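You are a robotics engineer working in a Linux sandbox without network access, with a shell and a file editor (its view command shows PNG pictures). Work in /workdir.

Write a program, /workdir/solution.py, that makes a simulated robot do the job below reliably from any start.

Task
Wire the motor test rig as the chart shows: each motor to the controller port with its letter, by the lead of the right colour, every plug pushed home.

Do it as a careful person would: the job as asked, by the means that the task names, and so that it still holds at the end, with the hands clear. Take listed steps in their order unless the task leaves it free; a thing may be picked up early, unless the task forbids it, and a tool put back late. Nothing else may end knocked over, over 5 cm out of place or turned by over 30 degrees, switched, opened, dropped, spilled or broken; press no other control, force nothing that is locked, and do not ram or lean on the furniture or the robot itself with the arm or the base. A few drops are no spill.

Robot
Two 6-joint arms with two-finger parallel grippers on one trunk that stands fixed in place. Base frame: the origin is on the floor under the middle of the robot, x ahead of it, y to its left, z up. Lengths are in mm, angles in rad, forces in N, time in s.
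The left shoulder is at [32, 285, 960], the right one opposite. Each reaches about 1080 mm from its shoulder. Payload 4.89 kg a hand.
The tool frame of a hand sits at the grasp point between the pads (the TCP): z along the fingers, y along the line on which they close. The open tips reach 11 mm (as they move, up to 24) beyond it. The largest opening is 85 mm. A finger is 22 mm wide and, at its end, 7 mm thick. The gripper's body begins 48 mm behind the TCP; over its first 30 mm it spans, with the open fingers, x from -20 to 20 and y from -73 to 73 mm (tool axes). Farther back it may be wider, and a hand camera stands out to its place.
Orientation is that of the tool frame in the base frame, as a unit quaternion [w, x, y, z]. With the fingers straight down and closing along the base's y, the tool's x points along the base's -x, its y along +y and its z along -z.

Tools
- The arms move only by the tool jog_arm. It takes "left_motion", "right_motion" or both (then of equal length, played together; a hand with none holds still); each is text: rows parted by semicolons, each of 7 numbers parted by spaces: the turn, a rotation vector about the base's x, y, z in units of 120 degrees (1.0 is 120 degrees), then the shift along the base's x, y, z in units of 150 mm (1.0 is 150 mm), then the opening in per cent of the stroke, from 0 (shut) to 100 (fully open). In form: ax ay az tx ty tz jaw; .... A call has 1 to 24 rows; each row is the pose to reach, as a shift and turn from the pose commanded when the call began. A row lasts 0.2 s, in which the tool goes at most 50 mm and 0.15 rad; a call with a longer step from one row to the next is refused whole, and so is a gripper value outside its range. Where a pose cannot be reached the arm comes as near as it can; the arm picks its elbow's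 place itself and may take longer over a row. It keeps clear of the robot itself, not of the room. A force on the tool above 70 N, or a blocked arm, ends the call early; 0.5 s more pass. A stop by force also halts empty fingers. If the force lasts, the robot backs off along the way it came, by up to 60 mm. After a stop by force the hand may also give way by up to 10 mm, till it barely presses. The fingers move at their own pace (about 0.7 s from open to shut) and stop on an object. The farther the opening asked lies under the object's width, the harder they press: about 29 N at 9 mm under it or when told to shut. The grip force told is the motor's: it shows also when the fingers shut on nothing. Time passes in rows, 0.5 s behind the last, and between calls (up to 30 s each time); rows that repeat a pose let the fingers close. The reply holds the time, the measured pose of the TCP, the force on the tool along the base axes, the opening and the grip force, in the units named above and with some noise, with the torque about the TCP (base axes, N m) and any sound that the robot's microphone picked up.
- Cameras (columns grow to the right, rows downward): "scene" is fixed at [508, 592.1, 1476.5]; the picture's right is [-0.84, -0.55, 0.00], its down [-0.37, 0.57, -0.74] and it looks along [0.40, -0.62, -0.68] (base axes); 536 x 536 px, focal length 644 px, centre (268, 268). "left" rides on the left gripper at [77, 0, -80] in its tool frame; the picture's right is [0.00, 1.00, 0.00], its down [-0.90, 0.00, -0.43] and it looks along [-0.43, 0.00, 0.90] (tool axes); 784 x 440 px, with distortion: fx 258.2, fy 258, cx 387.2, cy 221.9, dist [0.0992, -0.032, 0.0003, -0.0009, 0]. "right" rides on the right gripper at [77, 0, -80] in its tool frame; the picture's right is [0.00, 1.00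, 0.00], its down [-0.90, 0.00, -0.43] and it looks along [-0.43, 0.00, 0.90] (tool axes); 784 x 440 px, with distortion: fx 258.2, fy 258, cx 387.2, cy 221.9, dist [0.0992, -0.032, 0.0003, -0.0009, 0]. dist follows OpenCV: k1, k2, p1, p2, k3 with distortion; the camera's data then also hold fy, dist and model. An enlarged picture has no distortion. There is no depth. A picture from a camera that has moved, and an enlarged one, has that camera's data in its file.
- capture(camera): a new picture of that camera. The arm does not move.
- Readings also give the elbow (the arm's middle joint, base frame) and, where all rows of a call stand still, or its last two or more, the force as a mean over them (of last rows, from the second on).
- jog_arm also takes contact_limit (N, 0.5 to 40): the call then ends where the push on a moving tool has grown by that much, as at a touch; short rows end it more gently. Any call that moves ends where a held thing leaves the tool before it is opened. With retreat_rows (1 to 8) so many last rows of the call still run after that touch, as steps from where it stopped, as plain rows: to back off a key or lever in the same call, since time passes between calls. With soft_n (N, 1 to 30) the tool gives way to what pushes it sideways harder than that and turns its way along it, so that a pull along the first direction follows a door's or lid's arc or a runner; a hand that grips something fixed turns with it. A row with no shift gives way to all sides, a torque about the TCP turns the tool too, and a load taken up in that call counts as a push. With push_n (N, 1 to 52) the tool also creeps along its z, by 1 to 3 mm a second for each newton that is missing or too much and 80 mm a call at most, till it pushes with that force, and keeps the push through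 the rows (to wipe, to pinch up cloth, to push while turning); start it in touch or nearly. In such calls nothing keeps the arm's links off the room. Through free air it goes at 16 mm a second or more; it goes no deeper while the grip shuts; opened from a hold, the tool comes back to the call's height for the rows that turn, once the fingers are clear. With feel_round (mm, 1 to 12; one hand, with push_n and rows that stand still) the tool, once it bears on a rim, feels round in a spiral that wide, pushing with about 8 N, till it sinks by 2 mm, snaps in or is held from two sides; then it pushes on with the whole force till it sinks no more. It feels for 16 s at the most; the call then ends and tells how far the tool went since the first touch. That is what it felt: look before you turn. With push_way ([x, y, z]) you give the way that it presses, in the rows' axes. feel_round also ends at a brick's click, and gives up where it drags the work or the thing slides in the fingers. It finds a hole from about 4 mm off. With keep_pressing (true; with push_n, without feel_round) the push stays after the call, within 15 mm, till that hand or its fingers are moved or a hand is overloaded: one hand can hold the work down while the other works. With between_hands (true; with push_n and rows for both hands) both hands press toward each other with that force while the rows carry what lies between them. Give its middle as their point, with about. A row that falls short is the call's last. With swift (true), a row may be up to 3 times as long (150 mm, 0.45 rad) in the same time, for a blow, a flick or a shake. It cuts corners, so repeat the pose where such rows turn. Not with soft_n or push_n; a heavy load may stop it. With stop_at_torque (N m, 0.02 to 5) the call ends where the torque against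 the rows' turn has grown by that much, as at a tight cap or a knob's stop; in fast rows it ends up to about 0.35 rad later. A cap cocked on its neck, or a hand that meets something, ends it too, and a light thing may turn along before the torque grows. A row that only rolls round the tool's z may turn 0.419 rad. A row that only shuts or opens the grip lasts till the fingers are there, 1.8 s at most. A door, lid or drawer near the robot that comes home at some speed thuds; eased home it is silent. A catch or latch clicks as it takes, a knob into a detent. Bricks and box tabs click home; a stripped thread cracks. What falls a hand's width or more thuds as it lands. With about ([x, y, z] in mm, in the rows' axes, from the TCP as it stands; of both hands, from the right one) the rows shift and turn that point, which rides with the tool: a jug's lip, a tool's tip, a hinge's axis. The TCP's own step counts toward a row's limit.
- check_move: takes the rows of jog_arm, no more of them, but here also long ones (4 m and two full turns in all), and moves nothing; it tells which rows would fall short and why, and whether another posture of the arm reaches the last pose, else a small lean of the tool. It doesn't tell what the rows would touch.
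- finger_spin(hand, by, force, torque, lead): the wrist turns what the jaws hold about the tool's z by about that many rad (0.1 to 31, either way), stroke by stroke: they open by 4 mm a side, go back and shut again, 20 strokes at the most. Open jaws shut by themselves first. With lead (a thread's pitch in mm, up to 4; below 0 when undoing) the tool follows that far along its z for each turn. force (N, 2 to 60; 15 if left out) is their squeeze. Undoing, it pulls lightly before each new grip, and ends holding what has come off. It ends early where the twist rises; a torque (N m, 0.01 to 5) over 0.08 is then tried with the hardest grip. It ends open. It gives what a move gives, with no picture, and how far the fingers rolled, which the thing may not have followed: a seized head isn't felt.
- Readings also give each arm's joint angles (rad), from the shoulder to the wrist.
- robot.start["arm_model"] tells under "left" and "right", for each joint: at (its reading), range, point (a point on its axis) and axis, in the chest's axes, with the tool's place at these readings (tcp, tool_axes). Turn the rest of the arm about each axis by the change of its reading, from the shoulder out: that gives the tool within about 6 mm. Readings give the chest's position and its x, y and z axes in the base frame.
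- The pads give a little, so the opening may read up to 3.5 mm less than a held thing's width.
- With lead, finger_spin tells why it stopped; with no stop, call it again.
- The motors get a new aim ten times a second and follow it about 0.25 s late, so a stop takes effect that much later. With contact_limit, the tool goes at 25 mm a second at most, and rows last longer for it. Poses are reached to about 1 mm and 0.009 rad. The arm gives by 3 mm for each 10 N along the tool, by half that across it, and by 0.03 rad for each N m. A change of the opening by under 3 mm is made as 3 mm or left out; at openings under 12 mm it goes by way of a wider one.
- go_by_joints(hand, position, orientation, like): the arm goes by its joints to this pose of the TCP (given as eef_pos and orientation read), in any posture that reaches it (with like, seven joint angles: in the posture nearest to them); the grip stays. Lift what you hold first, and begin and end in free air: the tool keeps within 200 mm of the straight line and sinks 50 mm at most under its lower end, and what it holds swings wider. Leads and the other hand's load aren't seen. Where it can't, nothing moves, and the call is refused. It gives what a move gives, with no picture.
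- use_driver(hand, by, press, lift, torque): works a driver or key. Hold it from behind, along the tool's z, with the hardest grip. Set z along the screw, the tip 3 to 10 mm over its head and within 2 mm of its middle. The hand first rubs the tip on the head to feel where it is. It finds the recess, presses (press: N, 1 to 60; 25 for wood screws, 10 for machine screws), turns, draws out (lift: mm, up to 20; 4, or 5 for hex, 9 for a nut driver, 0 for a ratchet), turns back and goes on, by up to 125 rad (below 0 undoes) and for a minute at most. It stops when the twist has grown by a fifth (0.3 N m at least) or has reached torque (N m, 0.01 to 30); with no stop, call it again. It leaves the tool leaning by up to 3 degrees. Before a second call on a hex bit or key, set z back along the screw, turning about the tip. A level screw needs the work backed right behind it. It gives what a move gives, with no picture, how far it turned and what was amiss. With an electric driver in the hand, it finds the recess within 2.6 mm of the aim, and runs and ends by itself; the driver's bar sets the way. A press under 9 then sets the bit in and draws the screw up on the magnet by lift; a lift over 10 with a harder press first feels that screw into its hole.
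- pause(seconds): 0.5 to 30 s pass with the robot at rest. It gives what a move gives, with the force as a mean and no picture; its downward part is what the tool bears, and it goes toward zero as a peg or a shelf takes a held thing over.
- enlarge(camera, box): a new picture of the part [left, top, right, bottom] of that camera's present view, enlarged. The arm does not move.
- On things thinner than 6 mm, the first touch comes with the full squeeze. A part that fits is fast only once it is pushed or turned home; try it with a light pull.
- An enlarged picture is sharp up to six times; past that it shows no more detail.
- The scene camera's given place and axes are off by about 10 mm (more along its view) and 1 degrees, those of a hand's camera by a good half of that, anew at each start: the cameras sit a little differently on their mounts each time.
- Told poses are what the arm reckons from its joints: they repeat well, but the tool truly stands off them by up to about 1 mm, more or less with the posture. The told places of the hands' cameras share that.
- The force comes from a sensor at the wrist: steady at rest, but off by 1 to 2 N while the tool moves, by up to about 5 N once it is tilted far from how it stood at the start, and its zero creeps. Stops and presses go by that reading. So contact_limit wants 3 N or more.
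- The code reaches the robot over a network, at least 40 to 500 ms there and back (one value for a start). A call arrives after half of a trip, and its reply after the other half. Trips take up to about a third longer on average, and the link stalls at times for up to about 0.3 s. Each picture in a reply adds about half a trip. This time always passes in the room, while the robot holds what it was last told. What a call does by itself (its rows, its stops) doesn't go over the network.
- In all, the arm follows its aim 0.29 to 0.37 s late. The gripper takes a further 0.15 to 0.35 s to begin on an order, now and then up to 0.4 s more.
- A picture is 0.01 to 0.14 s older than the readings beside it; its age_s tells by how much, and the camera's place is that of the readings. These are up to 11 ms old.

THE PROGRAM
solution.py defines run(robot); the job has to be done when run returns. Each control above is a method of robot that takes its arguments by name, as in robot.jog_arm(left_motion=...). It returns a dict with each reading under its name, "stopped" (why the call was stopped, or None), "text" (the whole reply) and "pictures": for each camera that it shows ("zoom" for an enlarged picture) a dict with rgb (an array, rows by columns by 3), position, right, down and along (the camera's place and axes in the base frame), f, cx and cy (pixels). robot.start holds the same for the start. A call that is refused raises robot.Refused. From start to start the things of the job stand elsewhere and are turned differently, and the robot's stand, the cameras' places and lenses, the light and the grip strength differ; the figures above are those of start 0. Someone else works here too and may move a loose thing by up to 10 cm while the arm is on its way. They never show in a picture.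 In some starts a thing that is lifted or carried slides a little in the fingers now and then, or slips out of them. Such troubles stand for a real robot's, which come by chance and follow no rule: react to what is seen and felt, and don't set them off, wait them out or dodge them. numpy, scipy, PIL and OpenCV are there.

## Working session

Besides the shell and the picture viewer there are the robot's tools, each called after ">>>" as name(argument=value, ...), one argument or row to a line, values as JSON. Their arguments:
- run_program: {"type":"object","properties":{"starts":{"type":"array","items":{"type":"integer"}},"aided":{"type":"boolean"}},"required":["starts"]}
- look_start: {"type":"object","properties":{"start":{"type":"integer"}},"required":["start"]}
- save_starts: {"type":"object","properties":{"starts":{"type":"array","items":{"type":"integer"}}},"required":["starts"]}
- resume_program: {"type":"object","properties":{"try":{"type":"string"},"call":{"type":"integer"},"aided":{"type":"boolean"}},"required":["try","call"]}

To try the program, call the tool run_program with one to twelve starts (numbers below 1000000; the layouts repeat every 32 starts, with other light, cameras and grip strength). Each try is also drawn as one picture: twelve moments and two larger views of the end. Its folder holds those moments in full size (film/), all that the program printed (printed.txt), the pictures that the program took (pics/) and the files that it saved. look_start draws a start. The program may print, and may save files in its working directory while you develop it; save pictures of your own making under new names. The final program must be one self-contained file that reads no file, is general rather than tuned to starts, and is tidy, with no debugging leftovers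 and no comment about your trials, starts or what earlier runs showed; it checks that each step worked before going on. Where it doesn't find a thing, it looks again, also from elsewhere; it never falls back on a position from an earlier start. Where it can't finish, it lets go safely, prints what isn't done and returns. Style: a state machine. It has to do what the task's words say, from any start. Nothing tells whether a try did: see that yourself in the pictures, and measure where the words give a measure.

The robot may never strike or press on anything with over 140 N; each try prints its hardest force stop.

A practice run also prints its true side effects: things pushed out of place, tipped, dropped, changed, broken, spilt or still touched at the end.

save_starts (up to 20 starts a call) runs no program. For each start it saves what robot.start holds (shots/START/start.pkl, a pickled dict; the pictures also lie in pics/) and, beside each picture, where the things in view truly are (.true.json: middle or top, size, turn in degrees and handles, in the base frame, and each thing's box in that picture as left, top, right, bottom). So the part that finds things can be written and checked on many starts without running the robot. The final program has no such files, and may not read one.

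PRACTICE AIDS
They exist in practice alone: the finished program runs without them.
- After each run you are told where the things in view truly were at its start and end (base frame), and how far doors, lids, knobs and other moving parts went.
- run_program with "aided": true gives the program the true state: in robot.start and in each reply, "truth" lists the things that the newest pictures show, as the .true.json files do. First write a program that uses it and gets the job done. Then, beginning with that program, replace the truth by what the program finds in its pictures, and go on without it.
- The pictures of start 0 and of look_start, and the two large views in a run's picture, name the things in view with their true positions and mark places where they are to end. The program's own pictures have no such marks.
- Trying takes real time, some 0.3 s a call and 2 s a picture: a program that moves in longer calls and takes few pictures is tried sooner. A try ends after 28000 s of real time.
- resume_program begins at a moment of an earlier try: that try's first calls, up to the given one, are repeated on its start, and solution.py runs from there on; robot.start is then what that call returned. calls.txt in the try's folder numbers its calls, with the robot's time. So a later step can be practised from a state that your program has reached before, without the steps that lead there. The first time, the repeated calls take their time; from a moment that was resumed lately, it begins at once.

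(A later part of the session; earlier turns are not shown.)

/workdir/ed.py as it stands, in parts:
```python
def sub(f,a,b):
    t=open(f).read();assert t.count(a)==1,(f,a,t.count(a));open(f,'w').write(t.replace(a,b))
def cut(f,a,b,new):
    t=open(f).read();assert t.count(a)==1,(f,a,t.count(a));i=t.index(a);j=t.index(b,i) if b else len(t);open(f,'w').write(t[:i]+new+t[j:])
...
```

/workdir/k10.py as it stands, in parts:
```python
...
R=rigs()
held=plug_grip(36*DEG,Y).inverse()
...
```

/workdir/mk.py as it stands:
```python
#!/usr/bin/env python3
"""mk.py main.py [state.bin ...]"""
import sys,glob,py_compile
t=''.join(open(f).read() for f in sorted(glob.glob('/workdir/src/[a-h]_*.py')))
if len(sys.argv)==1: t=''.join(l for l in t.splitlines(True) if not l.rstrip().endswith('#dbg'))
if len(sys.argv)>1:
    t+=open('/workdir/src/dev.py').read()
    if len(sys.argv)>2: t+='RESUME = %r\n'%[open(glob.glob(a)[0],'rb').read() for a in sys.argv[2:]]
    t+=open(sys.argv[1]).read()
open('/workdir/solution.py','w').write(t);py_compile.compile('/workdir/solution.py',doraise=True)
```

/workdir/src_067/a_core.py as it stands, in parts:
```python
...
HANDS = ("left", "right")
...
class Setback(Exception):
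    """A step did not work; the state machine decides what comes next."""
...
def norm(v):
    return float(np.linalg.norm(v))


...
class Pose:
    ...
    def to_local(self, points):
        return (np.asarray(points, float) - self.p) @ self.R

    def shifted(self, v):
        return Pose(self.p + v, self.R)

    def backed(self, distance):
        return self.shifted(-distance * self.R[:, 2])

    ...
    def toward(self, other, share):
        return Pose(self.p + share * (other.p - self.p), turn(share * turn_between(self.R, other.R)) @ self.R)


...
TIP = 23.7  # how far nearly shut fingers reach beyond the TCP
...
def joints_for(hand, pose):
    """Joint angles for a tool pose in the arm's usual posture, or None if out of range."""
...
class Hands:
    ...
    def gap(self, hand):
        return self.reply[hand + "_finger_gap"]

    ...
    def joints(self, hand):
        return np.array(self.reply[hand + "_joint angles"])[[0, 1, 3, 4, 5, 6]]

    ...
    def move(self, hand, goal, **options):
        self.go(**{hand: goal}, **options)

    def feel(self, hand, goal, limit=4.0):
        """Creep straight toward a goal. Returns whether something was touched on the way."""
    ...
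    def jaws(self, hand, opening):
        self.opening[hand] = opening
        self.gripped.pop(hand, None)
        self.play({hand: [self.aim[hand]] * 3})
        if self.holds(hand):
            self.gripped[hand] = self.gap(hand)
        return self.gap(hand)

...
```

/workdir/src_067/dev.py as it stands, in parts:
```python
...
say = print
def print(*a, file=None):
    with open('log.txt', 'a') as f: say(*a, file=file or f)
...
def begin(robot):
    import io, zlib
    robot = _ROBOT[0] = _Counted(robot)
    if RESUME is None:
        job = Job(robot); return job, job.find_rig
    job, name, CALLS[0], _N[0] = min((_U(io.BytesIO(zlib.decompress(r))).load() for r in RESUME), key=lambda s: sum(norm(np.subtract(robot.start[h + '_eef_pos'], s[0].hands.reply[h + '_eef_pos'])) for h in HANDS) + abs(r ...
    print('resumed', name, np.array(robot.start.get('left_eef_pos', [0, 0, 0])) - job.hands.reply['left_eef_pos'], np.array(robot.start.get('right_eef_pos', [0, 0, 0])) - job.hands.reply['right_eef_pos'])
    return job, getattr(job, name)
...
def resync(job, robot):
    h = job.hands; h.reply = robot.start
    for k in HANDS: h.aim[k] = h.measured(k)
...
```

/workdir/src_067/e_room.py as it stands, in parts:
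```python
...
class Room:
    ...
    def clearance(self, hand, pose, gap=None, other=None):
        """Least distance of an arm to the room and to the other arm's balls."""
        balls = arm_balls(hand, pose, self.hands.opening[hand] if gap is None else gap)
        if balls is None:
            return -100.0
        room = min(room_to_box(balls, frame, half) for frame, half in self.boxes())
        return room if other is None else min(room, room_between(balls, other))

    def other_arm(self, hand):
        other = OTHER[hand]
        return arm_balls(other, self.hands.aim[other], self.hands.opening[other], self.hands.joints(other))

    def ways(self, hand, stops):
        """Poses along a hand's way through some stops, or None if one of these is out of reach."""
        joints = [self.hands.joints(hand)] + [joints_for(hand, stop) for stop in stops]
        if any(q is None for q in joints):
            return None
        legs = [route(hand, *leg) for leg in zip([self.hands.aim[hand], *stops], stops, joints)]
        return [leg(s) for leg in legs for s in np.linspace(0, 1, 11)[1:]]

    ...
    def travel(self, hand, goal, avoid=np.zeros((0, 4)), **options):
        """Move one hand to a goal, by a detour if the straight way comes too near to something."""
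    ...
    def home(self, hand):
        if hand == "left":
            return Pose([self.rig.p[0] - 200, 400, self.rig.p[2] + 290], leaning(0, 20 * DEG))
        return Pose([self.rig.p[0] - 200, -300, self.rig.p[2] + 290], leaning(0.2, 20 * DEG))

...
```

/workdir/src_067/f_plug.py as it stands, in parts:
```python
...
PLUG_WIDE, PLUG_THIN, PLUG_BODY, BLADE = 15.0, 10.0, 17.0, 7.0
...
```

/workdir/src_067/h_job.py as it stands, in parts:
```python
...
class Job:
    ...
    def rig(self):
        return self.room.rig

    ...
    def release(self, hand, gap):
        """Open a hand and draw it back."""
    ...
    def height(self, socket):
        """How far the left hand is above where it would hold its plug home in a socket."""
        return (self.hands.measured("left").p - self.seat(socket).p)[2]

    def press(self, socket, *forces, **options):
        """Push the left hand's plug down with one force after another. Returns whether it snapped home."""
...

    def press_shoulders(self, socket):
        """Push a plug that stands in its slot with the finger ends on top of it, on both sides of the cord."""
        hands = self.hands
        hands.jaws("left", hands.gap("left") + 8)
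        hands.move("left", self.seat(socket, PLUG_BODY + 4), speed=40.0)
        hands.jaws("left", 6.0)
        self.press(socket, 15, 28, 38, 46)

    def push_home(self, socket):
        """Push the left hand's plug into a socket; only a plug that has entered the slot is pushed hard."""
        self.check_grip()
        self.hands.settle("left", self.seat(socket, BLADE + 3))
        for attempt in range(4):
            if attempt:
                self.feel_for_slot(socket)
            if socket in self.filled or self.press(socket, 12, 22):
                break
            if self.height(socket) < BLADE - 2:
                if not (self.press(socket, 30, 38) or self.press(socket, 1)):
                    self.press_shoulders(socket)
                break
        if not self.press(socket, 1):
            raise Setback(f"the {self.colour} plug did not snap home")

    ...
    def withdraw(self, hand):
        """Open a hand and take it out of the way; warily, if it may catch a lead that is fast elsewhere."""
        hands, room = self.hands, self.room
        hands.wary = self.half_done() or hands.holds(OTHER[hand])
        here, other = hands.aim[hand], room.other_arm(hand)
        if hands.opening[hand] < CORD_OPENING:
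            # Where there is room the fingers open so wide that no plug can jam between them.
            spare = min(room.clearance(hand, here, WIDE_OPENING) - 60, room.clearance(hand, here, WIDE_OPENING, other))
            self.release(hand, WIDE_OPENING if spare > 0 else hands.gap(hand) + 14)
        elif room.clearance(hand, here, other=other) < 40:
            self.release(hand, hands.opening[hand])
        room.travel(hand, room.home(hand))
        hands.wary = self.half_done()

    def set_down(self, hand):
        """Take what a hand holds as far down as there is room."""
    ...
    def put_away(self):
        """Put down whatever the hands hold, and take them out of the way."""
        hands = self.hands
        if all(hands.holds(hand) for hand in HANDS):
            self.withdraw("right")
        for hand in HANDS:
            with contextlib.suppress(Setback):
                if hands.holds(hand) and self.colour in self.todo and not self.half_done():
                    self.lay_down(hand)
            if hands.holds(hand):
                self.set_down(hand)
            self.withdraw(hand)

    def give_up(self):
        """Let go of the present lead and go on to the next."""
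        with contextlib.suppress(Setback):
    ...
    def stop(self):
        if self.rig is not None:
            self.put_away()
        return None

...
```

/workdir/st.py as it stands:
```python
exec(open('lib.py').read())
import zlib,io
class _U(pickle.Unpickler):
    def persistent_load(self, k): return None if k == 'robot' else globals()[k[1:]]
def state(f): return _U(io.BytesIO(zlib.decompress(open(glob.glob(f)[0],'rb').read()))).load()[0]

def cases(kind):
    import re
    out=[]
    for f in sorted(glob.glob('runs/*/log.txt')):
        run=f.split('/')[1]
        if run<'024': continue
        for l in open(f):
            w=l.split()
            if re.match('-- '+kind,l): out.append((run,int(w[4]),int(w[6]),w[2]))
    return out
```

```bash
cd /workdir && cat src/t78.py; cat src/dev.py; cat lib.py; sed -n 1,60p src/f_plug.py; ls runs/071* runs/072*; cat runs/071*/log.txt | head -40
```

```text
def fake(robot):
    job, state = begin(robot)
    resync(job, robot)
    h = job.hands
    h.mount = {k: Pose(np.zeros(3), np.eye(3)) for k in HANDS}
    h.white = {k: np.full(3, WHITE) for k in HANDS}
    yaw = 11 * DEG
    t = [x for x in things(job, 'green plug', 'yellow plug', 'red plug', 'white plug') if abs(x['centre'][2] - 798) < 3]
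    old = job.rig
    job.room.rig = Pose([680.6, 232.0, 750], turn(Z * yaw))
    job.room.chart = job.room.chart.shifted([-90, 0, 0])
    tool = h.measured('left')
    job.held['left'] = min((tool.inverse() @ job.rig @ Pose(SOCKETS[2] + 10 * Z, axes(-Z, s * X)) for s in (1, -1)), key=lambda p: norm(p.R - job.held['left'].R))
    h.gripped['left'] = h.gap('left')
    return job
def show(job, tag):
    h = job.hands
    m = job.rig.to_local((h.measured('left') @ job.held['left']).p) - SOCKETS[2]
    F, T, s = h.force('left') @ job.rig.R, np.array(h.reply['left_ft_torque']) @ job.rig.R, said(job)[:3]
    t = h.robot.capture(camera='left').get('truth') or []
    t = [x for x in (t['things'] if isinstance(t, dict) else t) if x['name'] == 'blue plug' and x['centre'][2] < 819 and x['centre'][1] < 300]
    say(tag, m.round(1), 'F', F.round(1), 'T', T, 'gap', h.gap('left'), [(job.rig.to_local(x['centre']).round(1), x.get('yaw'), x.get('tilt'), x.get('foot_top_z')) for x in t], [x for x in s if 'heard' in x])
    h.look('left', (h.measured('left') @ job.held['left']).p, 70)
def run(robot):
    job = fake(robot); h = job.hands
    for f in (12, 22, 30, 1):
        job.press(2, f)
    show(job, f)
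    seat = job.seat(2)
    corner = seat.to_world([11, 0, TIP]); say('corner', job.rig.to_local(corner) - SOCKETS[2])
    rise = 4.5 + 5 + PLUG_BODY + 1.5 - 9
    h.jaws("left", h.gap("left") + 5); show(job, 'open')
    h.move("left", job.seat(2, rise), speed=40.0, rest=1); show(job, 'up')
    h.jaws("left", 4.0); show(job, 'shut')
    for f in (15, 28, 38, 46, 1):
        job.press(2, f); show(job, f)


def desc(p): return f"p={p.p} tilt={math.acos(np.clip(-p.R[2,2],-1,1))/DEG:.1f} nose={p.R[:,2]} wide_az={azimuth(p.R[:,0])/DEG:.1f}"
# ---- hooks
import pickle, time, os
_T0 = time.time()
_N = [0]
TAG = ['']
np.set_printoptions(precision=2, suppress=True, linewidth=200)
say = print
def print(*a, file=None):
    with open('log.txt', 'a') as f: say(*a, file=file or f)
_look = Hands.look
def _save(name, obj):
    pickle.dump(obj, open(name, 'wb'))
def _dlook(self, hand, target, width, **o):
    v = _look(self, hand, target, width, **o)
    _N[0] += 1
    v.n = _N[0]
    import sys
    tag = sys._getframe(1).f_code.co_name
    rec = dict(n=v.n, tag=tag, note=TAG[0], hand=hand, jpg=cv2.imencode('.png', np.clip(v.rgb * self.white[hand] / WHITE + .5, 0, 255).astype(np.uint8)[:, :, ::-1])[1], white=self.white[hand], f=v.f, centre=v.centre, told=(v.told.p, v.told.R), pose=(v.pose.p, v.pose.R),
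               tools={h: (self.measured(h).p, self.measured(h).R, self.gap(h)) for h in HANDS}, target=np.array(target), clock=self.reply['clock'])
    _save('v%03d.pkl' % v.n, rec)
    return v
Hands.look = _dlook
_play = Hands.play
def _dplay(self, paths, **o):
    import sys
    try: r = _play(self, paths, **o)
    except Setback as e: r = e
    with open('moves.txt', 'a') as f:
        fr = sys._getframe(1); names = []
        while fr and len(names) < 4: names.append(fr.f_code.co_name); fr = fr.f_back
        for h in paths:
            print('#%d' % CALLS[0], '%.1f' % self.reply['clock'], 'rt%.0f' % (time.time() - _T0), '<'.join(names), h, len(paths[h]), paths[h][-1].p.round(1), self.measured(h).p, 'F', self.force(h), 'gap', self.gap(h), o or '', r or '',
              [l for l in self.reply['text'].split('\n') if not l.startswith(('left', 'right', 'chest', 'clock'))] or '', file=f)
    if isinstance(r, Setback): raise r
    return r
Hands.play = _dplay

CALLS = [0]
RESUME = None
KEEP_BENCH = [False]
class _Counted:
    def __init__(self, robot): self._r = robot; self.start = robot.start; self.Refused = robot.Refused
    def __getattr__(self, name):
        f = getattr(self._r, name)
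        def g(**k):
            r = f(**k)
            CALLS[0] += 1
            return r
        return g
class _P(pickle.Pickler):
    def persistent_id(self, o):
        if isinstance(o, _Counted): return 'robot'
        if isinstance(o, type) and globals().get(o.__name__) is o: return 'C' + o.__name__
class _U(pickle.Unpickler):
    def persistent_load(self, k): return _ROBOT[0] if k == 'robot' else globals()[k[1:]]
_ROBOT = [None]
def _checkpoint(job, name):
    import copy, io, zlib
    j = copy.copy(job); h = j.hands = copy.copy(job.hands); j.lead = None; j.bench = job.bench if name not in ('choose_lead', 'find_rig') and KEEP_BENCH[0] else None
    h.reply = {k: v for k, v in h.reply.items() if k not in ('pictures', 'truth')}
    h.lens = {k: dict(v, rgb=np.zeros(v['rgb'].shape[:2] + (0,))) for k, v in h.lens.items()}
    j.room = copy.copy(j.room); j.room.hands = h
    b = io.BytesIO(); _P(b, 1).dump((j, name, CALLS[0], _N[0]))
    open('state_%03d_%s.bin' % (CALLS[0], name), 'wb').write(zlib.compress(b.getvalue()))
def begin(robot):
    import io, zlib
    robot = _ROBOT[0] = _Counted(robot)
    if RESUME is None:
        job = Job(robot); return job, job.find_rig
    job, name, CALLS[0], _N[0] = min((_U(io.BytesIO(zlib.decompress(r))).load() for r in RESUME), key=lambda s: sum(norm(np.subtract(robot.start[h + '_eef_pos'], s[0].hands.reply[h + '_eef_pos'])) for h in HANDS) + abs(robot.start['clock'] - s[0].hands.reply['clock']))
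    print('resumed', name, np.array(robot.start.get('left_eef_pos', [0, 0, 0])) - job.hands.reply['left_eef_pos'], np.array(robot.start.get('right_eef_pos', [0, 0, 0])) - job.hands.reply['right_eef_pos'])
    return job, getattr(job, name)
def truth_of(job, cam='left'):
    t = job.hands.robot.capture(camera=cam).get('truth') or []
    return [(x['centre'], x.get('yaw'), x.get('tilt')) for x in (t['things'] if isinstance(t, dict) else t) if x['name'] == job.colour + ' plug']
PEEK = []
def peek(job, name, width=620):
    robot = job.hands.robot
    s = job.__dict__.get('scene')
    if s is None:
        s = robot.capture(camera='scene')['pictures']['scene']; s = job.scene = {k: v for k, v in s.items() if k != 'rgb'}
    d = job.rig.to_world([10, -90, 170]) - s['position']
    v = np.array([d @ s['right'], d @ s['down'], d @ s['along']])
    c = v[:2] / v[2] * s['f'] + [s['cx'], s['cy']]; h = min(width / 2 * s['f'] / v[2], 267)
    c = np.clip(c, h, 536 - h)
    p = robot.enlarge(camera='scene', box=[int(x) for x in (*(c - h), *(c + h))])['pictures']['zoom']
    cv2.imwrite('peek_%03d_%s.jpg' % (CALLS[0], name), p['rgb'][:, :, ::-1])
def steps(job, state, until=None):
    while state is not None and state.__name__ != until:
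        TAG[0] = job.colour
        _checkpoint(job, state.__name__)
        print('--', state.__name__, job.colour, 'call', CALLS[0], 'pic', _N[0] + 1, 't', job.hands.reply['clock'])
        name = state.__name__
        state = state()
        if name in PEEK: peek(job, name)
    if state is not None: _checkpoint(job, state.__name__)
    return state
def resync(job, robot):
    h = job.hands; h.reply = robot.start
    for k in HANDS: h.aim[k] = h.measured(k)
def said(job): return [l[:90] for l in job.hands.reply["text"].split("\n") if not l.startswith(("left", "right", "chest", "clock"))]

TRU = [False]
def tru(job, tag, plug=None):
    if not TRU[0]: return
    t = job.hands.robot.capture(camera='scene').get('truth') or []
    t = [x for x in (t['things'] if isinstance(t, dict) else t) if x['name'] == job.colour + ' plug']
    if plug is not None and t:
        x = min(t, key=lambda x: norm(x['centre'] - plug.p))
        say(' ', tag, 'off', plug.to_local(x['centre']) - [0, 0, -5.5], x['centre'], x.get('yaw'), x.get('tilt'))
    elif t:
        x = min(t, key=lambda x: x['centre'][2]); say(' ', tag, x['centre'], x.get('yaw'), x.get('tilt'))
def things(job, *names):
    t = job.hands.robot.capture(camera='scene').get('truth') or []
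    return [x for x in (t['things'] if isinstance(t, dict) else t) if x['name'] in names]
def rig_state(job, tag, hand='left'):
    r = job.rig; F = job.hands.force(hand) @ r.R
    t = things(job, 'motor test rig', 'red plug')
    say(tag, 'hand', r.to_local(job.hands.measured(hand).p).round(), 'F', F.round(1), *[(r.to_local(x['centre']).round(), x.get('yaw')) if 'rig' in x['name'] else r.to_local(x['centre']).round() for x in t])
def inhand(job, socket):
    plug = job.hands.measured('left') @ job.held['left']
    v = job.hands.look('left', plug.to_world(PLUG_MIDDLE + 5 * Z), 60)
    _save('held%03d.pkl' % v.n, dict(held=(job.held['left'].p, job.held['left'].R), socket=socket, colour=job.colour, rig=(job.rig.p, job.rig.R)))
import glob,pickle,os,time
for _f in sorted(glob.glob('/workdir/src/[a-h]_*.py')):
    if os.path.basename(_f)[1]=='_': exec(compile(open(_f).read(),_f,'exec'))
from mont import mont
np.set_printoptions(precision=2,suppress=True,linewidth=200)
def load(run,n):
    r=pickle.load(open(glob.glob(f'/workdir/runs/{run}')[0]+f'/v{n:03d}.pkl','rb'))
    v=View.__new__(View);v.rgb=cv2.imdecode(r['jpg'],1)[:,:,::-1].astype(np.float32);v.rgb=(v.rgb*(WHITE/r.get('white',WHITE))).astype(np.float32);v.f=r['f'];v.centre=r['centre']
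    v.told=Pose(*r['told']);v.pose=Pose(*r['pose']);v.r=r;v.n=n;v.hand=r['hand'];v.tag=r['tag']
    v.tools={h:Pose(*t[:2]) for h,t in r['tools'].items()};v.gaps={h:t[2] for h,t in r['tools'].items()}
    v.clear=np.ones(v.rgb.shape[:2],np.float32);v.hide(placed(v.tools[v.hand],hand_balls(v.gaps[v.hand])[:FINGER_BALLS]))
    return v
def loadall(run): return [load(run,int(f[-7:-4])) for f in sorted(glob.glob(f'/workdir/runs/{run}/v???.pkl'))]
def bgr(v): return np.ascontiguousarray(np.clip(v.rgb if hasattr(v,'rgb') else v,0,255).astype(np.uint8)[:,:,::-1])
def dots(im,uv,col=(255,0,255),r=2):
    for u in np.reshape(uv,(-1,2)): cv2.circle(im,(int(u[0]*8),int(u[1]*8)),int(r*8),col,-1,cv2.LINE_AA,3)
    return im
def crop(v,plug,w=50,edges=True,extra=None):
    c=v.project(plug.to_world(PLUG_MIDDLE));s=v.scale(plug.p);k=300/(w*s)
    M=np.array([[k,0,150-k*c[0]],[0,k,150-k*c[1]]]);im=cv2.warpAffine(bgr(v),M,(300,300),flags=cv2.INTER_CUBIC)
    if edges: dots(im,visible_edges(v,plug)[1]*k+M[:,2],r=.9)
    if extra is not None: dots(im,v.project(extra)*k+M[:,2],(0,255,255),r=1.2)
    return im
exec(open('/workdir/src/dev.py').read().split('# ---- hooks')[0])


# ---------------------------------------------------------------- plugs

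# Plug frame: in the middle of the body's front face, z along the blade, x across the broad faces' width.
PLUG_WIDE, PLUG_THIN, PLUG_BODY, BLADE = 15.0, 10.0, 17.0, 7.0
PLUG_PARTS = [(np.array([0, 0, -PLUG_BODY / 2]), np.array([PLUG_WIDE, PLUG_THIN, PLUG_BODY]) / 2),
              (np.array([0, 0, BLADE / 2]), np.array([11.8, 4.8, BLADE]) / 2),
              (np.array([0, 0, -PLUG_BODY - 12]), np.array([2.6, 2.6, 12]))]
PINCH = 4.5  # so much of the body's front end is between the right fingers
BEVEL = 0.15
PLUG_MIDDLE = PLUG_PARTS[0][0]
FLIP = Pose(np.zeros(3), turn(Z * math.pi))  # a plug looks the same from behind


def plug_edges():
    """Points on the edges of body and blade, with each edge's direction, its two faces' normals and its part."""
    rows = []
    for part, (middle, half) in enumerate(PLUG_PARTS[:2]):
        for along in range(3):
            way, first, second = np.roll(np.eye(3), -along, axis=0)
            for a, b in itertools.product((first, -first), (second, -second)):
                if part == 0 or (a + b)[2] >= 0:
                    rows += [(middle + (a + b) * (half - BEVEL) + t * way, way, a, b, [part] * 3)
                             for t in np.linspace(1.2 - half[along], half[along] - 1.2, int(half[along] * 1.2) + 1)]
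    points, directions, first, second, part = np.array(rows).transpose(1, 0, 2)
    return points, directions, first, second, part[:, 0]


PLUG_EDGES = plug_edges()


def finger_boxes(tool, gap):
    """Frames and half sizes of a hand's two finger ends, with a little to spare."""
    half = np.array([12.2, 3.7, 25.2])
    return [(tool @ Pose([0, side * (gap / 2 + 4), TIP - 24], np.eye(3)), half) for side in (-1, 1)]


def visible_edges(view, plug, fingers=(), with_blade=False):
    """The plug's edge points in view, their outward normals in the picture, and which are on its outline."""
    points, directions, first, second, part = PLUG_EDGES
    sight = plug.to_local(view.pose.p) - points
    sight /= np.linalg.norm(sight, axis=1, keepdims=True)
    facing = np.column_stack([np.sum(first * sight, 1), np.sum(second * sight, 1)])
    outline = facing.min(1) < 0
    shown = np.where(outline, facing.max(1) > 0, facing.min(1) > 0.15)
    start = points + (BEVEL + 0.05) * (first + second)
    for frame, half in fingers:
        enter, leave = crossing(frame.to_local(plug.to_world(start)), sight @ plug.R.T @ frame.R, half)
        shown &= (enter > leave) | (leave < 0)
    for n, (middle, half) in enumerate(PLUG_PARTS):
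        enter, leave = crossing(start - middle, sight, half)
        shown &= (enter > leave) | (leave < 0) & (n < 2)
        outline &= (enter > leave) | (part == n) if with_blade else part == 0
    world = plug.to_world(points)
    shown &= view.shows(world)
    pixels = view.project(world[shown])
    along = view.project(plug.to_world(points + directions)[shown]) - pixels
    normals = along[:, ::-1] * [1, -1] / (np.linalg.norm(along, axis=1, keepdims=True) + 1e-9)
    outward = view.project(plug.to_world(points + first + second)[shown]) - pixels
runs/071_start200:
calls.txt
film
film.png
log.txt
moves.txt
pics
printed.txt
solution.py
v113.pkl
v114.pkl
v115.pkl
v116.pkl
v117.pkl
v118.pkl
v119.pkl
v120.pkl
v121.pkl

runs/072_start200:
calls.txt
film
film.png
log.txt
printed.txt
solution.py
state_522_stop.bin
resumed plug_port [ -19.  -120.5  -49.7] [-85.7  -0.2  -0.3]
pushed 12 {} [0.5  0.72 5.72] [-2.4  0.2  6.3] []
pushed 22 {} [0.36 0.68 5.04] [-4.1  1.  19.5] []
pushed 30 {} [-0.05  0.69  4.84] [-6.8  0.4 29.8] []
pushed 1 {} [0.23 0.67 5.1 ] [-2.  -0.7  3.5] []
pushed 15 {} [-0.56  0.18 17.04] [-3.   0.7 12.9] []
pushed 28 {} [-0.74  0.28 16.84] [-6.1  0.5 27.3] []
pushed 38 {} [ 0.55  0.55 11.74] [-2.4  3.9 28.7] ['heard: snap']
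pushed 46 {} [ 1.99  1.27 10.9 ] [-4.3  5.4 44.3] []
pushed 1 {} [ 1.4  0.4 11.7] [-0.4  1.7  4.7] []
```

```bash
cd /workdir && cat runs/071*/printed.txt | cut -c1-260 | head -20; sed -n 225,244p src/f_plug.py; cat ed.py
```

```text
1 [0.2 0.7 5.1] F [-2.1 -0.3  3.5] T [ 0.02 -0.02  0.06] gap 9.9 [(array([ 1.8,  1.7, 54. ]), 101.0, 3, [791.0, 816.0])] []
corner [1.72 0.81 3.94]
open [0.1 0.6 5.2] F [-3.3  0.6  3.1] T [-0.04  0.01 -0.01] gap 14.8 [(array([ 1.8,  1.7, 53. ]), 101.0, 7, [790.0, 817.0])] []
up [ 0.1 -0.3 19.3] F [-2.1  0.5  2.2] T [-0.01  0.09  0.01] gap 14.8 [(array([ 1.8,  1.7, 54. ]), 101.0, 6, [790.0, 817.0])] []
shut [-0.  -0.4 19.3] F [-2.3  0.1  2.5] T [0.   0.06 0.03] gap 3.9 [(array([ 1.8,  1.7, 54. ]), 102.0, 7, [790.0, 817.0])] []
15 [-0.6  0.2 17. ] F [-2.8  1.3 12.9] T [ 0.02 -0.04  0.03] gap 2.9 [(array([ 1.8,  1.7, 53. ]), 103.0, 8, [789.0, 817.0])] []
28 [-0.7  0.3 16.8] F [-5.9  1.7 27.3] T [ 0.04 -0.12  0.03] gap 2.9 [(array([ 0.8,  1.9, 53. ]), 103.0, 9, [789.0, 817.0])] []
38 [ 0.5  0.6 11.7] F [-1.6  4.3 28.7] T [ 0.11 -0.09  0.09] gap 2.9 [(array([ 1.8,  1.7, 48. ]), 101.0, 4, [785.0, 811.0])] ['heard: snap']
46 [ 2.   1.3 10.9] F [-3.2  6.1 44.3] T [ 0.11 -0.43  0.11] gap 2.9 [(array([ 1.8,  1.7, 48. ]), 101.0, 0, [785.0, 810.0])] []
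1 [ 1.4  0.4 11.7] F [-0.1  1.7  4.7] T [-0.05 -0.06  0.  ] gap 2.9 [(array([ 1.8,  1.7, 48. ]), 101.0, 0, [785.0, 810.0])] []
def squared(plug, across):
    """A plug turned so that the faces nearest to being square to a direction are so exactly."""
    shares = across @ plug.R
    axis = np.abs(shares).argmax()
    return plug.turned(cross(plug.R[:, axis] * np.sign(shares[axis]), across), plug.to_world(PLUG_MIDDLE))


def nose_grip(slant):
    """The tool pose in the plug's frame that pinches the narrow faces' front end, from the side and a little above."""
    R = axes(math.sin(slant) * Z - math.cos(slant) * Y, Z)
    return Pose(-PINCH * Z - R @ [-11, 0, TIP - 9], R)


def plug_grip(slant, side, short=3.0):
    """The tool pose in the plug's frame: slanted from the plug's axis toward one side, the camera by the blade.

    The fingers' foremost corners stay short of the body's front face by so many mm.
    """
    R = axes(math.cos(slant) * Z - math.sin(slant) * side, Z)
    return Pose(-short * Z - R @ [11, 0, TIP], R)
def sub(f,a,b):
    t=open(f).read();assert t.count(a)==1,(f,a,t.count(a));open(f,'w').write(t.replace(a,b))
def cut(f,a,b,new):
    t=open(f).read();assert t.count(a)==1,(f,a,t.count(a));i=t.index(a);j=t.index(b,i) if b else len(t);open(f,'w').write(t[:i]+new+t[j:])
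A,B,C,D,E,F,H=['/workdir/src/'+n+'.py' for n in 'a_core b_rig c_chart d_leads e_room f_plug h_job'.split()]
```

```bash
cd /workdir && cat > k50.py <<'E'
exec(open('st.py').read())
job=state('runs/072_start200/state_*_stop.bin')
h=job.hands; room=job.room
for k in HANDS:
    print(k, h.aim[k].p, h.aim[k].R[:,2], h.joints(k), joints_for(k,h.aim[k]), h.opening[k], room.clearance(k,h.aim[k]), room.clearance(k,h.aim[k],other=room.other_arm(k)))
for k in HANDS:
    start=h.aim[k]; other=room.other_arm(k); goal=room.home(k)
    print(k,'goal',room.clearance(k,goal,other=other), 'start', room.clearance(k,start,other=other))
    middle=start.toward(goal,.5); aside = Y if k == "left" else -Y
    detours = [[], [goal.backed(70)], [start.backed(70)], [start.backed(70), goal.backed(70)]]
    detours += [[middle.shifted(v)] for v in (100 * Z, -120 * X, 100 * Z - 120 * X, 150 * aside - 80 * X)]
    detours += [[start.shifted(v), goal.shifted(v)] for v in (100 * Z - 60 * X, -150 * X)]
    for d in detours:
        w=room.ways(k,d+[goal])
        print(None if w is None else np.array([room.clearance(k,p,other=other) for p in w]).round())
E
python3 k50.py
```

```text
left [ 681.5   59.9 1218. ] [ 0.05  0.34 -0.94] [0.45 0.79 0.25 0.94 1.9  1.89] [0.45 0.79 0.25 0.94 1.9  1.88] 45.2 347.4433309227763 49.88261617228105
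right [650.9 199.4 938.8] [ 0.3   0.19 -0.94] [0.66 0.78 1.13 2.27 1.6  2.08] [0.66 0.78 1.13 2.27 1.6  2.09] 16.1 121.50215868989763 50.220872001681755
left goal 135.67480850824535 start 49.88261617228105
[  5. -38. -52. -45. -39. -15.  26.  64.  98. 136.]
[  5. -36. -44. -37. -36.  -6.  35.  80. 125. 164. 160. 156. 153. 150. 147. 145. 143. 140. 138. 136.]
None
None
[ 30.  11.  -6. -18. -24. -20.  -8.   1.  -0.   3.  -0.   4.  13.  30.  50.  69.  89. 101. 118. 136.]
[ 19. -11. -40. -59. -49. -55. -59. -37.  -7.  19.  30.  40.  53.  67.  83.  98. 110. 117. 126. 136.]
[ 22.  -6. -32. -51. -39. -54. -39. -16.  11.  37.  40.  45.  54.  65.  80.  96. 110. 120. 127. 136.]
[ 11. -24. -44. -27. -37. -21.  16.  48.  80. 114. 116. 119. 123. 123. 123. 124. 126. 129. 132. 136.]
None
[ 41.  32.  24.  17.  12.  10.  11.  12.  14.  12. -12. -29. -14.  11.  40.  76. 115. 158. 203. 249. 240. 232. 224. 211. 198. 185. 172. 160. 148. 136.]
right goal 265.5619674840573 start 50.220872001681755
[ 32.  33.  51.  82. 106. 133. 169. 210. 253. 266.]
[ 32.  34.  53.  81. 109. 135. 170. 209. 246. 287. 287. 286. 286. 286. 286. 287. 285. 279. 272. 266.]
[ 49.  48.  48.  47.  41.  35.  29.  24.  18.  13.  31.  34.  52.  83. 110. 139. 174. 214. 252. 266.]
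[ 49.  48.  48.  47.  41.  35.  29.  24.  18.  13.  31.  34.  55.  69.  95. 129. 168. 208. 246. 287. 287. 286. 286. 286. 286. 287. 285. 279. 272. 266.]
[ 37.  27.  23.  22.  25.  33.  46.  44.  49.  58.  81. 105. 130. 154. 179. 200. 222. 244. 267. 266.]
[ 48.  53.  63.  79.  97. 118. 140. 156. 172. 190. 195. 202. 210. 220. 232. 244. 249. 255. 260. 266.]
[ 46.  48.  57.  68.  82.  84.  90. 101. 118. 138. 149. 162. 177. 193. 210. 228. 244. 258. 270. 266.]
[ 38.  38.  51.  72. 101. 125. 147. 174. 205. 213. 218. 223. 228. 233. 239. 244. 249. 255. 260. 266.]
[ 52.  50.  39.  29.  18.   8.  -1. -10. -19. -27.   3.  44.  46.  64.  93. 131. 173. 218. 260. 302. 299. 297. 294. 292. 291. 290. 289. 286. 276. 266.]
[ 60.  61.  54.  49.  44.  41.  40.  39.  41.  44.  68. 102. 141. 184. 211. 223. 233. 244. 255. 266. 266. 266. 266. 266. 266. 266. 266. 266. 266. 266.]
```

```bash
cd /workdir && cat > k51.py <<'E'
import glob,re,numpy as np
rows=[]
for f in sorted(glob.glob('runs/0[4-6]*/log.txt')):
    L=[l for l in open(f)]
    seq=[]
    for l in L:
        if l.startswith('-- '):
            if seq and any(s[0]>=22 and not s[2] for s in seq): rows.append((f.split('/')[1],st,seq))
            seq=[];st=l.split()[1:3]
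        m=re.match(r'pushed (\d+) (\{.*?\}) \[(.*?)\] \[(.*?)\] (.*)',l)
        if m: seq.append((int(m[1]),float(m[3].split()[2]),'snap' in m[5], 'feel' in m[2]))
for r in rows[-70:]: print(r[0],r[1][0][5:],' '.join(f"{a}{'f' if d else ''}:{b:.1f}{'*' if c else ''}" for a,b,c,d in r[2]))
E
python3 k51.py
```

```text
065_start167 motor 12:5.8 22:5.8 3:5.8 10f:3.6 12:-0.8* 1:-0.8
065_start167 port 12:5.8 22:5.8 3:5.8 10f:3.9 12:3.8 22:0.8* 1:-0.3
065_start168 motor 12:5.9 22:5.8 3:5.8 10f:3.3 12:3.5 22:-0.6* 1:-0.5
065_start168 port 12:5.8 22:1.9 30:0.1* 1:-0.1
065_start168 motor 12:5.4 22:1.5 30:-0.6* 1:-0.6
065_start168 port 12:6.9 22:2.4 30:0.4* 1:0.3
065_start168 motor 12:6.0 22:5.9 3:5.8 10f:4.8 12:4.7 22:1.6 30:-0.7* 1:-0.7
065_start168 motor 12:5.9 22:5.2 3:5.2 10f:3.7 12:3.7 22:3.6 30:-0.1* 1:-0.1
065_start168 port 12:6.1 22:5.1 3:4.8 10f:3.9 12:3.8 22:1.0* 1:0.6
065_start168 motor 12:6.3 22:6.2 3:6.2 10f:5.1 12:4.4 22:0.3* 1:-0.2
065_start169 motor 12:6.9 22:6.8 3:6.8 10f:5.1 12:2.7 22:0.1* 1:0.1
065_start169 motor 12:7.4 22:7.4 3:7.5 10f:5.5 12:4.5 22:0.8* 1:0.9
065_start169 port 12:0.5 22:-0.7 30:-0.6 38:-7.3* 1:-7.4
065_start170 motor 12:5.5 22:5.5 3:5.5 10f:4.5 12:3.1 22:0.3* 1:-0.8
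065_start170 motor 12:5.9 22:5.8 3:5.9 10f:5.1 12:3.0 22:-0.2* 1:-0.1
065_start170 motor 12:6.0 22:5.9 3:6.0 10f:3.6 12:0.8* 1:0.7
065_start170 port 12:5.4 22:5.3 3:5.3 10f:3.0 12:1.2 22:-0.4* 1:-0.4
065_start170 motor 12:6.1 22:5.3 3:5.3 10f:3.2 12:3.1 22:-0.4* 1:-0.5
065_start170 port 12:5.7 22:5.6 3:5.7 10f:3.2 12:-0.0* 1:-0.1
065_start170 motor 12:5.7 22:5.6 3:5.6 10f:4.7 12:3.6 22:-0.6* 1:-0.6
065_start170 port 12:6.2 22:6.1 3:6.2 10f:3.9 12:3.2 22:0.2* 1:0.2
065_start171 port 12:5.2 22:1.8 30:0.1* 1:0.1
065_start171 motor 12:5.9 22:5.8 3:5.8 10f:5.2 12:3.0 22:0.0* 1:-0.4
065_start171 port 12:6.3 22:6.1 3:6.1 10f:4.5 12:4.4 22:2.9 30:0.1* 1:0.1
065_start171 port 12:6.4 22:6.1 3:6.1 10f:4.3 12:4.5 22:2.5 30:0.4* 1:0.2
065_start171 port 12:6.0 22:5.1 30:-0.5* 1:-0.6
066_start144 port 12:6.5 22:5.3 3:5.3 10f:4.0 12:4.0 22:3.0 30:-0.4* 1:-0.3
066_start144 port 12:5.9 22:3.4 30:0.1* 1:0.1
066_start144 port 12:5.6 22:5.3 3:2.8 10f:0.7* 1:0.7
066_start145 port 12:6.5 22:6.3 3:6.3 10f:3.8 12:3.9 22:0.5* 1:0.4
066_start146 port 12:5.2 22:5.2 30:5.0 38:-2.0* 1:-1.9
066_start146 port 12:5.8 22:5.7 3:5.5 10f:3.6 12:3.8 22:0.3* 1:-0.4
066_start146 motor 12:6.0 22:1.8 30:-0.7* 1:-0.6
066_start146 port 12:5.2 22:5.2 30:4.9 38:1.4 1:1.5 15:15.7 28:10.8* 1:11.4
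066_start147 port 12:6.6 22:6.4 3:4.2 10f:4.1 12:1.5* 1:0.4
066_start147 motor 12:5.2 22:1.5 30:-0.5* 1:-0.5
066_start147 port 12:7.1 22:7.0 3:7.1 10f:4.3 12:3.3 22:0.2* 1:0.2
066_start148 motor 12:5.2 22:1.8 30:-0.5* 1:-0.5
066_start148 port 12:5.5 22:5.3 3:4.2 10f:4.1 12:2.8 22:2.6 30:-0.8* 1:-0.7
066_start149 port 12:6.3 22:6.1 3:6.1 10f:3.9 12:3.9 22:3.5 30:-0.9* 1:-1.1
066_start149 motor 12:5.8 22:5.7 3:5.8 10f:5.2 12:4.9 22:0.1* 1:-0.3
066_start149 port 12:5.2 22:1.8 30:0.1* 1:0.1
066_start149 motor 12:6.2 22:6.2 3:6.1 10f:0.3* 1:0.3
066_start149 port 12:6.9 22:6.9 3:7.0 10f:4.4 12:4.4 22:0.9* 1:-0.2
066_start149 motor 12:7.1 22:7.0 3:7.1 10f:6.6 12:6.2 22:5.9 3:5.9 10f:5.6 12:5.1 22:2.2 30:0.3* 1:0.4
066_start149 port 12:6.8 22:6.7 3:6.7 10f:4.7 12:4.6 22:0.0* 1:-0.2
066_start149 motor 12:5.5 22:1.6 30:-0.2* 1:-0.2
066_start150 port 12:7.0 22:7.0 3:6.9 10f:4.8 12:4.8 22:3.0 30:0.9* 1:0.9
066_start150 port 12:7.3 22:7.3 3:7.3 10f:0.7* 1:0.7
066_start150 motor 12:5.3 22:5.0 30:-0.0* 1:-0.1
066_start150 port 12:7.1 22:7.1 3:7.2 10f:4.3 12:4.3 22:0.6* 1:0.6
066_start151 motor 12:6.3 22:6.3 3:6.3 10f:3.1 12:-0.3* 1:-0.3
066_start151 port 12:5.9 22:5.2 3:4.8 10f:2.8 12:2.9 22:-0.6* 1:-0.7
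066_start151 motor 12:3.9 22:2.4 30:-1.0* 1:-1.0
066_start152 motor 12:6.2 22:6.1 3:6.1 10f:3.4 12:3.4 22:-0.2* 1:-0.5
066_start152 motor 12:5.6 22:5.2 3:5.2 10f:5.0 12:4.2 22:1.7 30:-0.3* 1:-0.3
066_start152 motor 12:6.7 22:6.8 3:6.7 10f:5.8 12:4.0 22:0.6* 1:0.6
066_start152 port 12:7.2 22:7.2 3:7.3 10f:5.0 12:4.9 22:1.0* 1:0.6
066_start152 port 12:6.2 22:6.0 3:6.1 10f:2.8 12:2.2 22:0.1* 1:0.1
066_start153 motor 12:6.2 22:6.2 3:6.2 10f:5.3 12:3.2 22:3.2 30:-0.4* 1:-0.5
066_start153 port 12:6.3 22:6.0 3:6.0 10f:4.3 12:4.1 22:4.0 30:-0.3* 1:-0.3
066_start153 motor 12:6.4 22:6.3 3:6.4 10f:5.5 12:3.8 22:3.7 30:0.0* 1:-0.1
066_start153 motor 12:6.3 22:5.9 3:5.8 10f:5.0 12:4.9 22:3.8 30:0.7* 1:0.7
066_start153 port 12:7.1 22:7.0 3:7.0 10f:6.1 12:6.3 22:2.8 30:0.7* 1:0.8
066_start153 port 12:5.9 22:1.3 30:-0.3* 1:-0.4
066_start154 port 12:6.2 22:6.1 3:6.1 10f:0.7* 1:0.8
066_start154 port 12:6.1 22:2.9 30:0.4* 1:0.4
066_start166 port 12:5.8 22:5.6 3:5.8 10f:3.7 12:3.6 22:0.4* 1:-0.5
066_start166 motor 12:5.5 22:1.4 30:-0.3* 1:-0.4
066_start166 port 12:5.5 22:5.5 3:5.5 10f:3.4 12:3.2 22:-0.1* 1:-0.6
```

```bash
cd /workdir && cat >> k51.py <<'E'
print('----')
for r in rows:
    if not any(s[2] for s in r[2]) or any(s[0]==15 for s in r[2]) or sum(s[3] for s in r[2])>2: print(r[0],r[1][0][5:],' '.join(f"{a}{'f' if d else ''}:{b:.1f}{'*' if c else ''}" for a,b,c,d in r[2]))
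print(len(rows))
E
python3 k51.py | sed -n '/----/,$p' | cut -c1-230
```

```text
----
051_start34 motor 12:2.7 22:0.1 30:-0.1 38:-0.6 46:-9.8 3:-9.4 10f:-24.8 14:-25.2 23:-26.6 31:-27.5 39:-28.9 46:-29.7 1:-28.2
051_start59 port 12:5.8 22:5.8 30:5.6 38:2.4 46:-4.5 3:-4.3 10f:-4.3 14:-4.2 23:-4.3 31:-4.4 39:-4.3 46:-4.3 1:-4.4
051_start59 port 12:-2.6 22:-2.8 30:-2.9 38:-4.3 46:-4.4 3:-4.4 10f:-4.1 14:-4.3 23:-4.4 31:-4.4 39:-4.4 46:-4.4 1:-4.7
053_start42 motor 12:6.4 22:3.5 30:2.4 38:1.9 1:4.3 15:7.1 28:-3.2 1:-2.3
053_start42 motor 12:6.5 22:5.9 3:5.8 10f:5.5 12:5.6 22:5.5 3:5.5 10f:5.9 12:5.8 22:4.5 30:2.1 38:1.9 1:1.9 15:16.5 28:14.9* 1:15.3
055_start38 motor 12:-0.8 22:-1.1 30:-2.2 1:-2.2 15:3.9 28:-5.8 1:-5.6
055_start49 port 12:-3.9 30:-22.3 1:-22.1 15:3.9 28:-13.8 1:-14.7
055_start50 motor 12:-0.4 22:-1.0 30:-6.3 1:-6.1 15:3.0 28:-4.5 1:-3.3
055_start50 port 12:8.1 22:8.1 3:8.0 10f:7.9 12:7.8 22:7.9 3:7.7 10f:6.1 12:6.2 22:6.2 3:6.1 10f:4.7 12:4.6 22:4.6 30:4.6 38:4.5 1:4.3 15:18.0 28:15.7 40:14.7 50:8.9 1:9.6
055_start54 motor 12:-3.7 30:-9.2 1:-9.1 15:2.5 28:-9.1 1:-9.2
055_start55 port 12:6.4 22:3.6 30:-2.6 1:-1.9 15:1.1 28:-0.9 40:-2.2 1:-1.5
055_start57 motor 12:3.6 22:0.7 30:0.7 38:0.6 1:1.8 15:21.8 28:20.6 40:19.6 50:-0.3 1:0.7
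055_start57 port 12:6.5 22:6.4 3:6.3 10f:4.4 12:4.4 22:3.9 30:0.8 38:-3.3 1:-3.3 15:6.2 28:4.6 40:2.9 50:0.6 1:0.9
055_start58 port 12:6.6 22:6.5 3:6.4 10f:5.3 12:5.2 22:2.4 30:2.0 38:1.6 1:1.4 15:11.6 28:8.9* 1:10.7
055_start58 port 12:7.4 22:6.8 3:7.0 10f:1.3 12:1.3 22:0.0 30:-0.4 38:-2.5 1:-2.9 15:10.7 28:-1.1 40:-9.5 1:-8.7
055_start62 motor 12:6.7 22:6.7 3:6.7 10f:0.2 12:0.2 22:0.2 30:0.0 38:-2.0 1:-2.0 15:10.1 28:-6.4 1:-5.5
056_start93 port 12:7.1 22:7.0 3:7.1 10f:4.8 12:5.1 22:3.1 30:3.0 38:1.5 1:1.4 15:16.0 28:13.6* 1:13.8
059_start125 motor 12:7.9 22:7.8 3:7.9 10f:5.0 12:3.0 22:2.9 30:2.8 38:2.7 1:2.6 15:15.8* 1:16.1
066_start146 port 12:5.2 22:5.2 30:4.9 38:1.4 1:1.5 15:15.7 28:10.8* 1:11.4
512
```

```bash
cd /workdir && for r in 069 070; do echo $r; cat runs/${r}*/log.txt | cut -c1-150 | head -24; done
```

```text
069
resumed plug_port [ -19.  -120.5  -49.7] [-85.7  -0.2  -0.3]
pushed 12 {} [0.42 0.85 5.92] [-2.4  0.6  5.8] []
pushed 22 {} [0.34 0.59 5.04] [-3.6  1.  19.1] []
pushed 30 {} [0.1  0.66 4.72] [-6.1  1.1 30.1] []
pushed 38 {} [0.03 0.65 4.5 ] [-7.6  3.2 38.9] []
pushed 1 {} [-0.14  0.56 -0.98] [-4.4 -2.3  2.6] ['heard: snap']
pushed 15 {} [ 0.42 -0.   13.84] [-3.1  0.1  3.8] []
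pushed 28 {} [ 1.32 -0.54 10.9 ] [-0.6  0.8 22.4] []
pushed 38 {} [ 1.39  0.27 10.7 ] [-4.5  2.3 36.7] []
pushed 46 {} [ 1.49  0.28 10.57] [-4.7  2.6 44.4] []
pushed 1 {} [ 1.    0.49 11.36] [-0.5  1.9  6.7] []
070
resumed plug_port [ -19.  -120.5  -49.7] [-85.7  -0.2  -0.3]
pushed 12 {} [0.34 0.45 5.52] [-2.6  1.   6.5] []
pushed 22 {} [0.14 0.62 4.74] [-4.   0.8 19.9] []
pushed 30 {} [-0.1   0.7   4.52] [-6.5  1.1 30.3] []
pushed 1 {} [0.14 0.58 4.68] [-1.2 -0.6  3.9] []
pushed 15 {} [ 0.09 -0.88 16.62] [-3.3 -1.   9.9] []
pushed 28 {} [-0.11 -2.35 14.24] [-4.5 -4.3 23.7] []
pushed 38 {} [ 0.02 -2.78 13.84] [-4.  -3.5 36.9] []
pushed 46 {} [ 0.46 -2.84 13.42] [-4.3 -3.  45.2] []
pushed 1 {} [-0.02 -0.66 14.8 ] [-2.6 -1.   5.8] []
```

```bash
cd /workdir && cp -r src src_072 && cat > e72.py <<'E'
from ed import *
cut(H,'    def press_shoulders(self, socket):','    def push_home(self, socket):','''    def press_shoulders(self, socket):
        """Push a plug that stands in its slot with the finger ends on top of it, on both sides of the cord."""
        hands, seat, width = self.hands, self.seat(socket, CATCH), PLUG_THIN if socket < 5 else PLUG_WIDE
        corner = self.held["left"].to_local([11, 0, TIP])[2]
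        hands.jaws("left", width + 5)
        hands.move("left", seat.shifted((PLUG_BODY + corner + 1.5) * Z), speed=40.0, rest=1)
        hands.jaws("left", 4.0)
        if self.press(socket, 15, 28, 38, 46, 52) or self.press(socket, 1):
            return
        # The plug is taken back into the fingers for another try.
        hands.jaws("left", width + 8)
        if hands.feel("left", seat) or abs(hands.jaws("left", 0.0) - width) > 3.5:
            hands.jaws("left", width + 8)
        raise Setback(f"the {self.colour} plug is too stiff")

''')
sub(H,'''            if self.height(socket) < BLADE - 2:
                if not (self.press(socket, 30, 38) or self.press(socket, 1)):''','''            if self.height(socket) < CATCH + 0.3 * attempt:
                if not (self.press(socket, 30, 38, 46) or self.press(socket, 1)):''')
sub(F,'''PINCH = 4.5 ''','''CATCH = 5.0  # so far short of home a plug meets its socket's catch
PINCH = 4.5 ''')
sub(H,'''            self.release(hand, hands.opening[hand])
        room.travel(hand, room.home(hand))
''','''            self.release(hand, hands.opening[hand])
        with contextlib.suppress(NoWay):  # the other arm may have to go first
            room.travel(hand, room.home(hand))
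''')
sub(H,'''                self.set_down(hand)
            self.withdraw(hand)
''','''                self.set_down(hand)
            self.withdraw(hand)
        if norm(hands.aim["left"].p - self.room.home("left").p) > 30:
            self.withdraw("left")
''')
E
python3 e72.py && cat > src/t80.py <<'E'
def run(robot):
    job, state = begin(robot); resync(job, robot); h = job.hands
    job.stop()
    for k in HANDS: say(k, job.rig.to_local(h.aim[k].p), h.gap(k))
E
./mk.py src/t80.py 'runs/072_start200/state_*_stop.bin' && echo ok
```

```text
ok
```

>>> resume_program(
  try="068_start200",
  call=652,
)

```text
start 200: the program crashed; ended at 1488 s after 2 calls; force stops 0; side effects: mr red lead is still touched; picture: runs/073_start200/film.png
truly, at the start (base frame, mm): red lead middle [787.0, 115.0, 752.0]; red plug middle [875.0, 143.0, 755.0], turned 39.0 degrees; red plug middle [879.0, 110.0, 755.0], turned 11.0 degrees; green lead middle [752.0, -4.0, 752.0]; green plug middle [838.0, 32.0, 755.0], turned 5.0 degrees; green plug middle [845.0, -2.0, 755.0], turned 18.0 degrees; blue lead middle [850.0, -64.0, 752.0]; blue plug middle [942.0, -77.0, 755.0], turned -18.0 degrees; blue plug middle [931.0, -109.0, 755.0], turned -15.0 degrees; yellow lead middle [787.0, -125.0, 752.0]; yellow plug middle [876.0, -154.0, 755.0], turned -25.0 degrees; yellow plug middle [860.0, -184.0, 755.0], turned -30.0 degrees; white lead middle [820.0, -222.0, 752.0]; white plug middle [913.0, -219.0, 755.0], turned -15.0 degrees; white plug middle [908.0, -252.0, 755.0], turned -2.0 degrees; motor test rig middle [715.0, 235.0, 784.0], turned -80.0 degrees
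truly, at the end (base frame, mm): red lead middle [676.0, 232.0, 877.0]; red plug middle [738.0, 243.0, 822.0], turned 100.0 degrees; red plug middle [664.0, 300.0, 798.0], turned 102.0 degrees; green lead middle [682.0, 184.0, 865.0]; green plug middle [671.0, 265.0, 798.0], turned -78.0 degrees; green plug middle [761.0, 131.0, 822.0], turned -80.0 degrees; blue lead middle [681.0, 269.0, 849.0]; blue plug middle [714.0, 354.0, 822.0], turned 102.0 degrees; blue plug middle [672.0, 247.0, 797.0], turned 59.0 degrees; yellow lead middle [736.0, 147.0, 850.0]; yellow plug middle [750.0, 187.0, 822.0], turned 104.0 degrees; yellow plug middle [687.0, 195.0, 798.0], turned -80.0 degrees; white lead middle [667.0, 241.0, 867.0]; white plug middle [726.0, 299.0, 822.0], turned 104.0 degrees; white plug middle [694.0, 160.0, 798.0], turned 104.0 degrees; motor test rig middle [714.0, 238.0, 783.0], turned -78.0 degrees
Traceback (most recent call last):
  File "solution.py", line 2370, in run
    job.stop()
    ~~~~~~~~^^
  File "solution.py", line 2214, in stop
    self.put_away()
    ~~~~~~~~~~~~~^^
  File "solution.py", line 2201, in put_away
    self.withdraw(hand)
    ~~~~~~~~~~~~~^^^^^^
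  File "solution.py", line 2178, in withdraw
    room.travel(hand, room.home(hand))
    ~~~~~~~~~~~^^^^^^^^^^^^^^^^^^^^^^^
  File "solution.py", line 1003, in travel
    self.hands.move(hand, goal, **options)
    ~~~~~~~~~~~~~~~^^^^^^^^^^^^^^^^^^^^^^^
  File "solution.py", line 411, in move
    self.go(**{hand: goal}, **options)
    ~~~~~~~^^^^^^^^^^^^^^^^^^^^^^^^^^^
  File "solution.py", line 394, in go
    raise Setback(f"a move ended early: {stopped}")
<run_path>.Setback: a move ended early: stopped in row 2 (right hand): the force on the tool changed by as much as was asked; the commanded pose now lies on the row's line, as far along as the tool got
```

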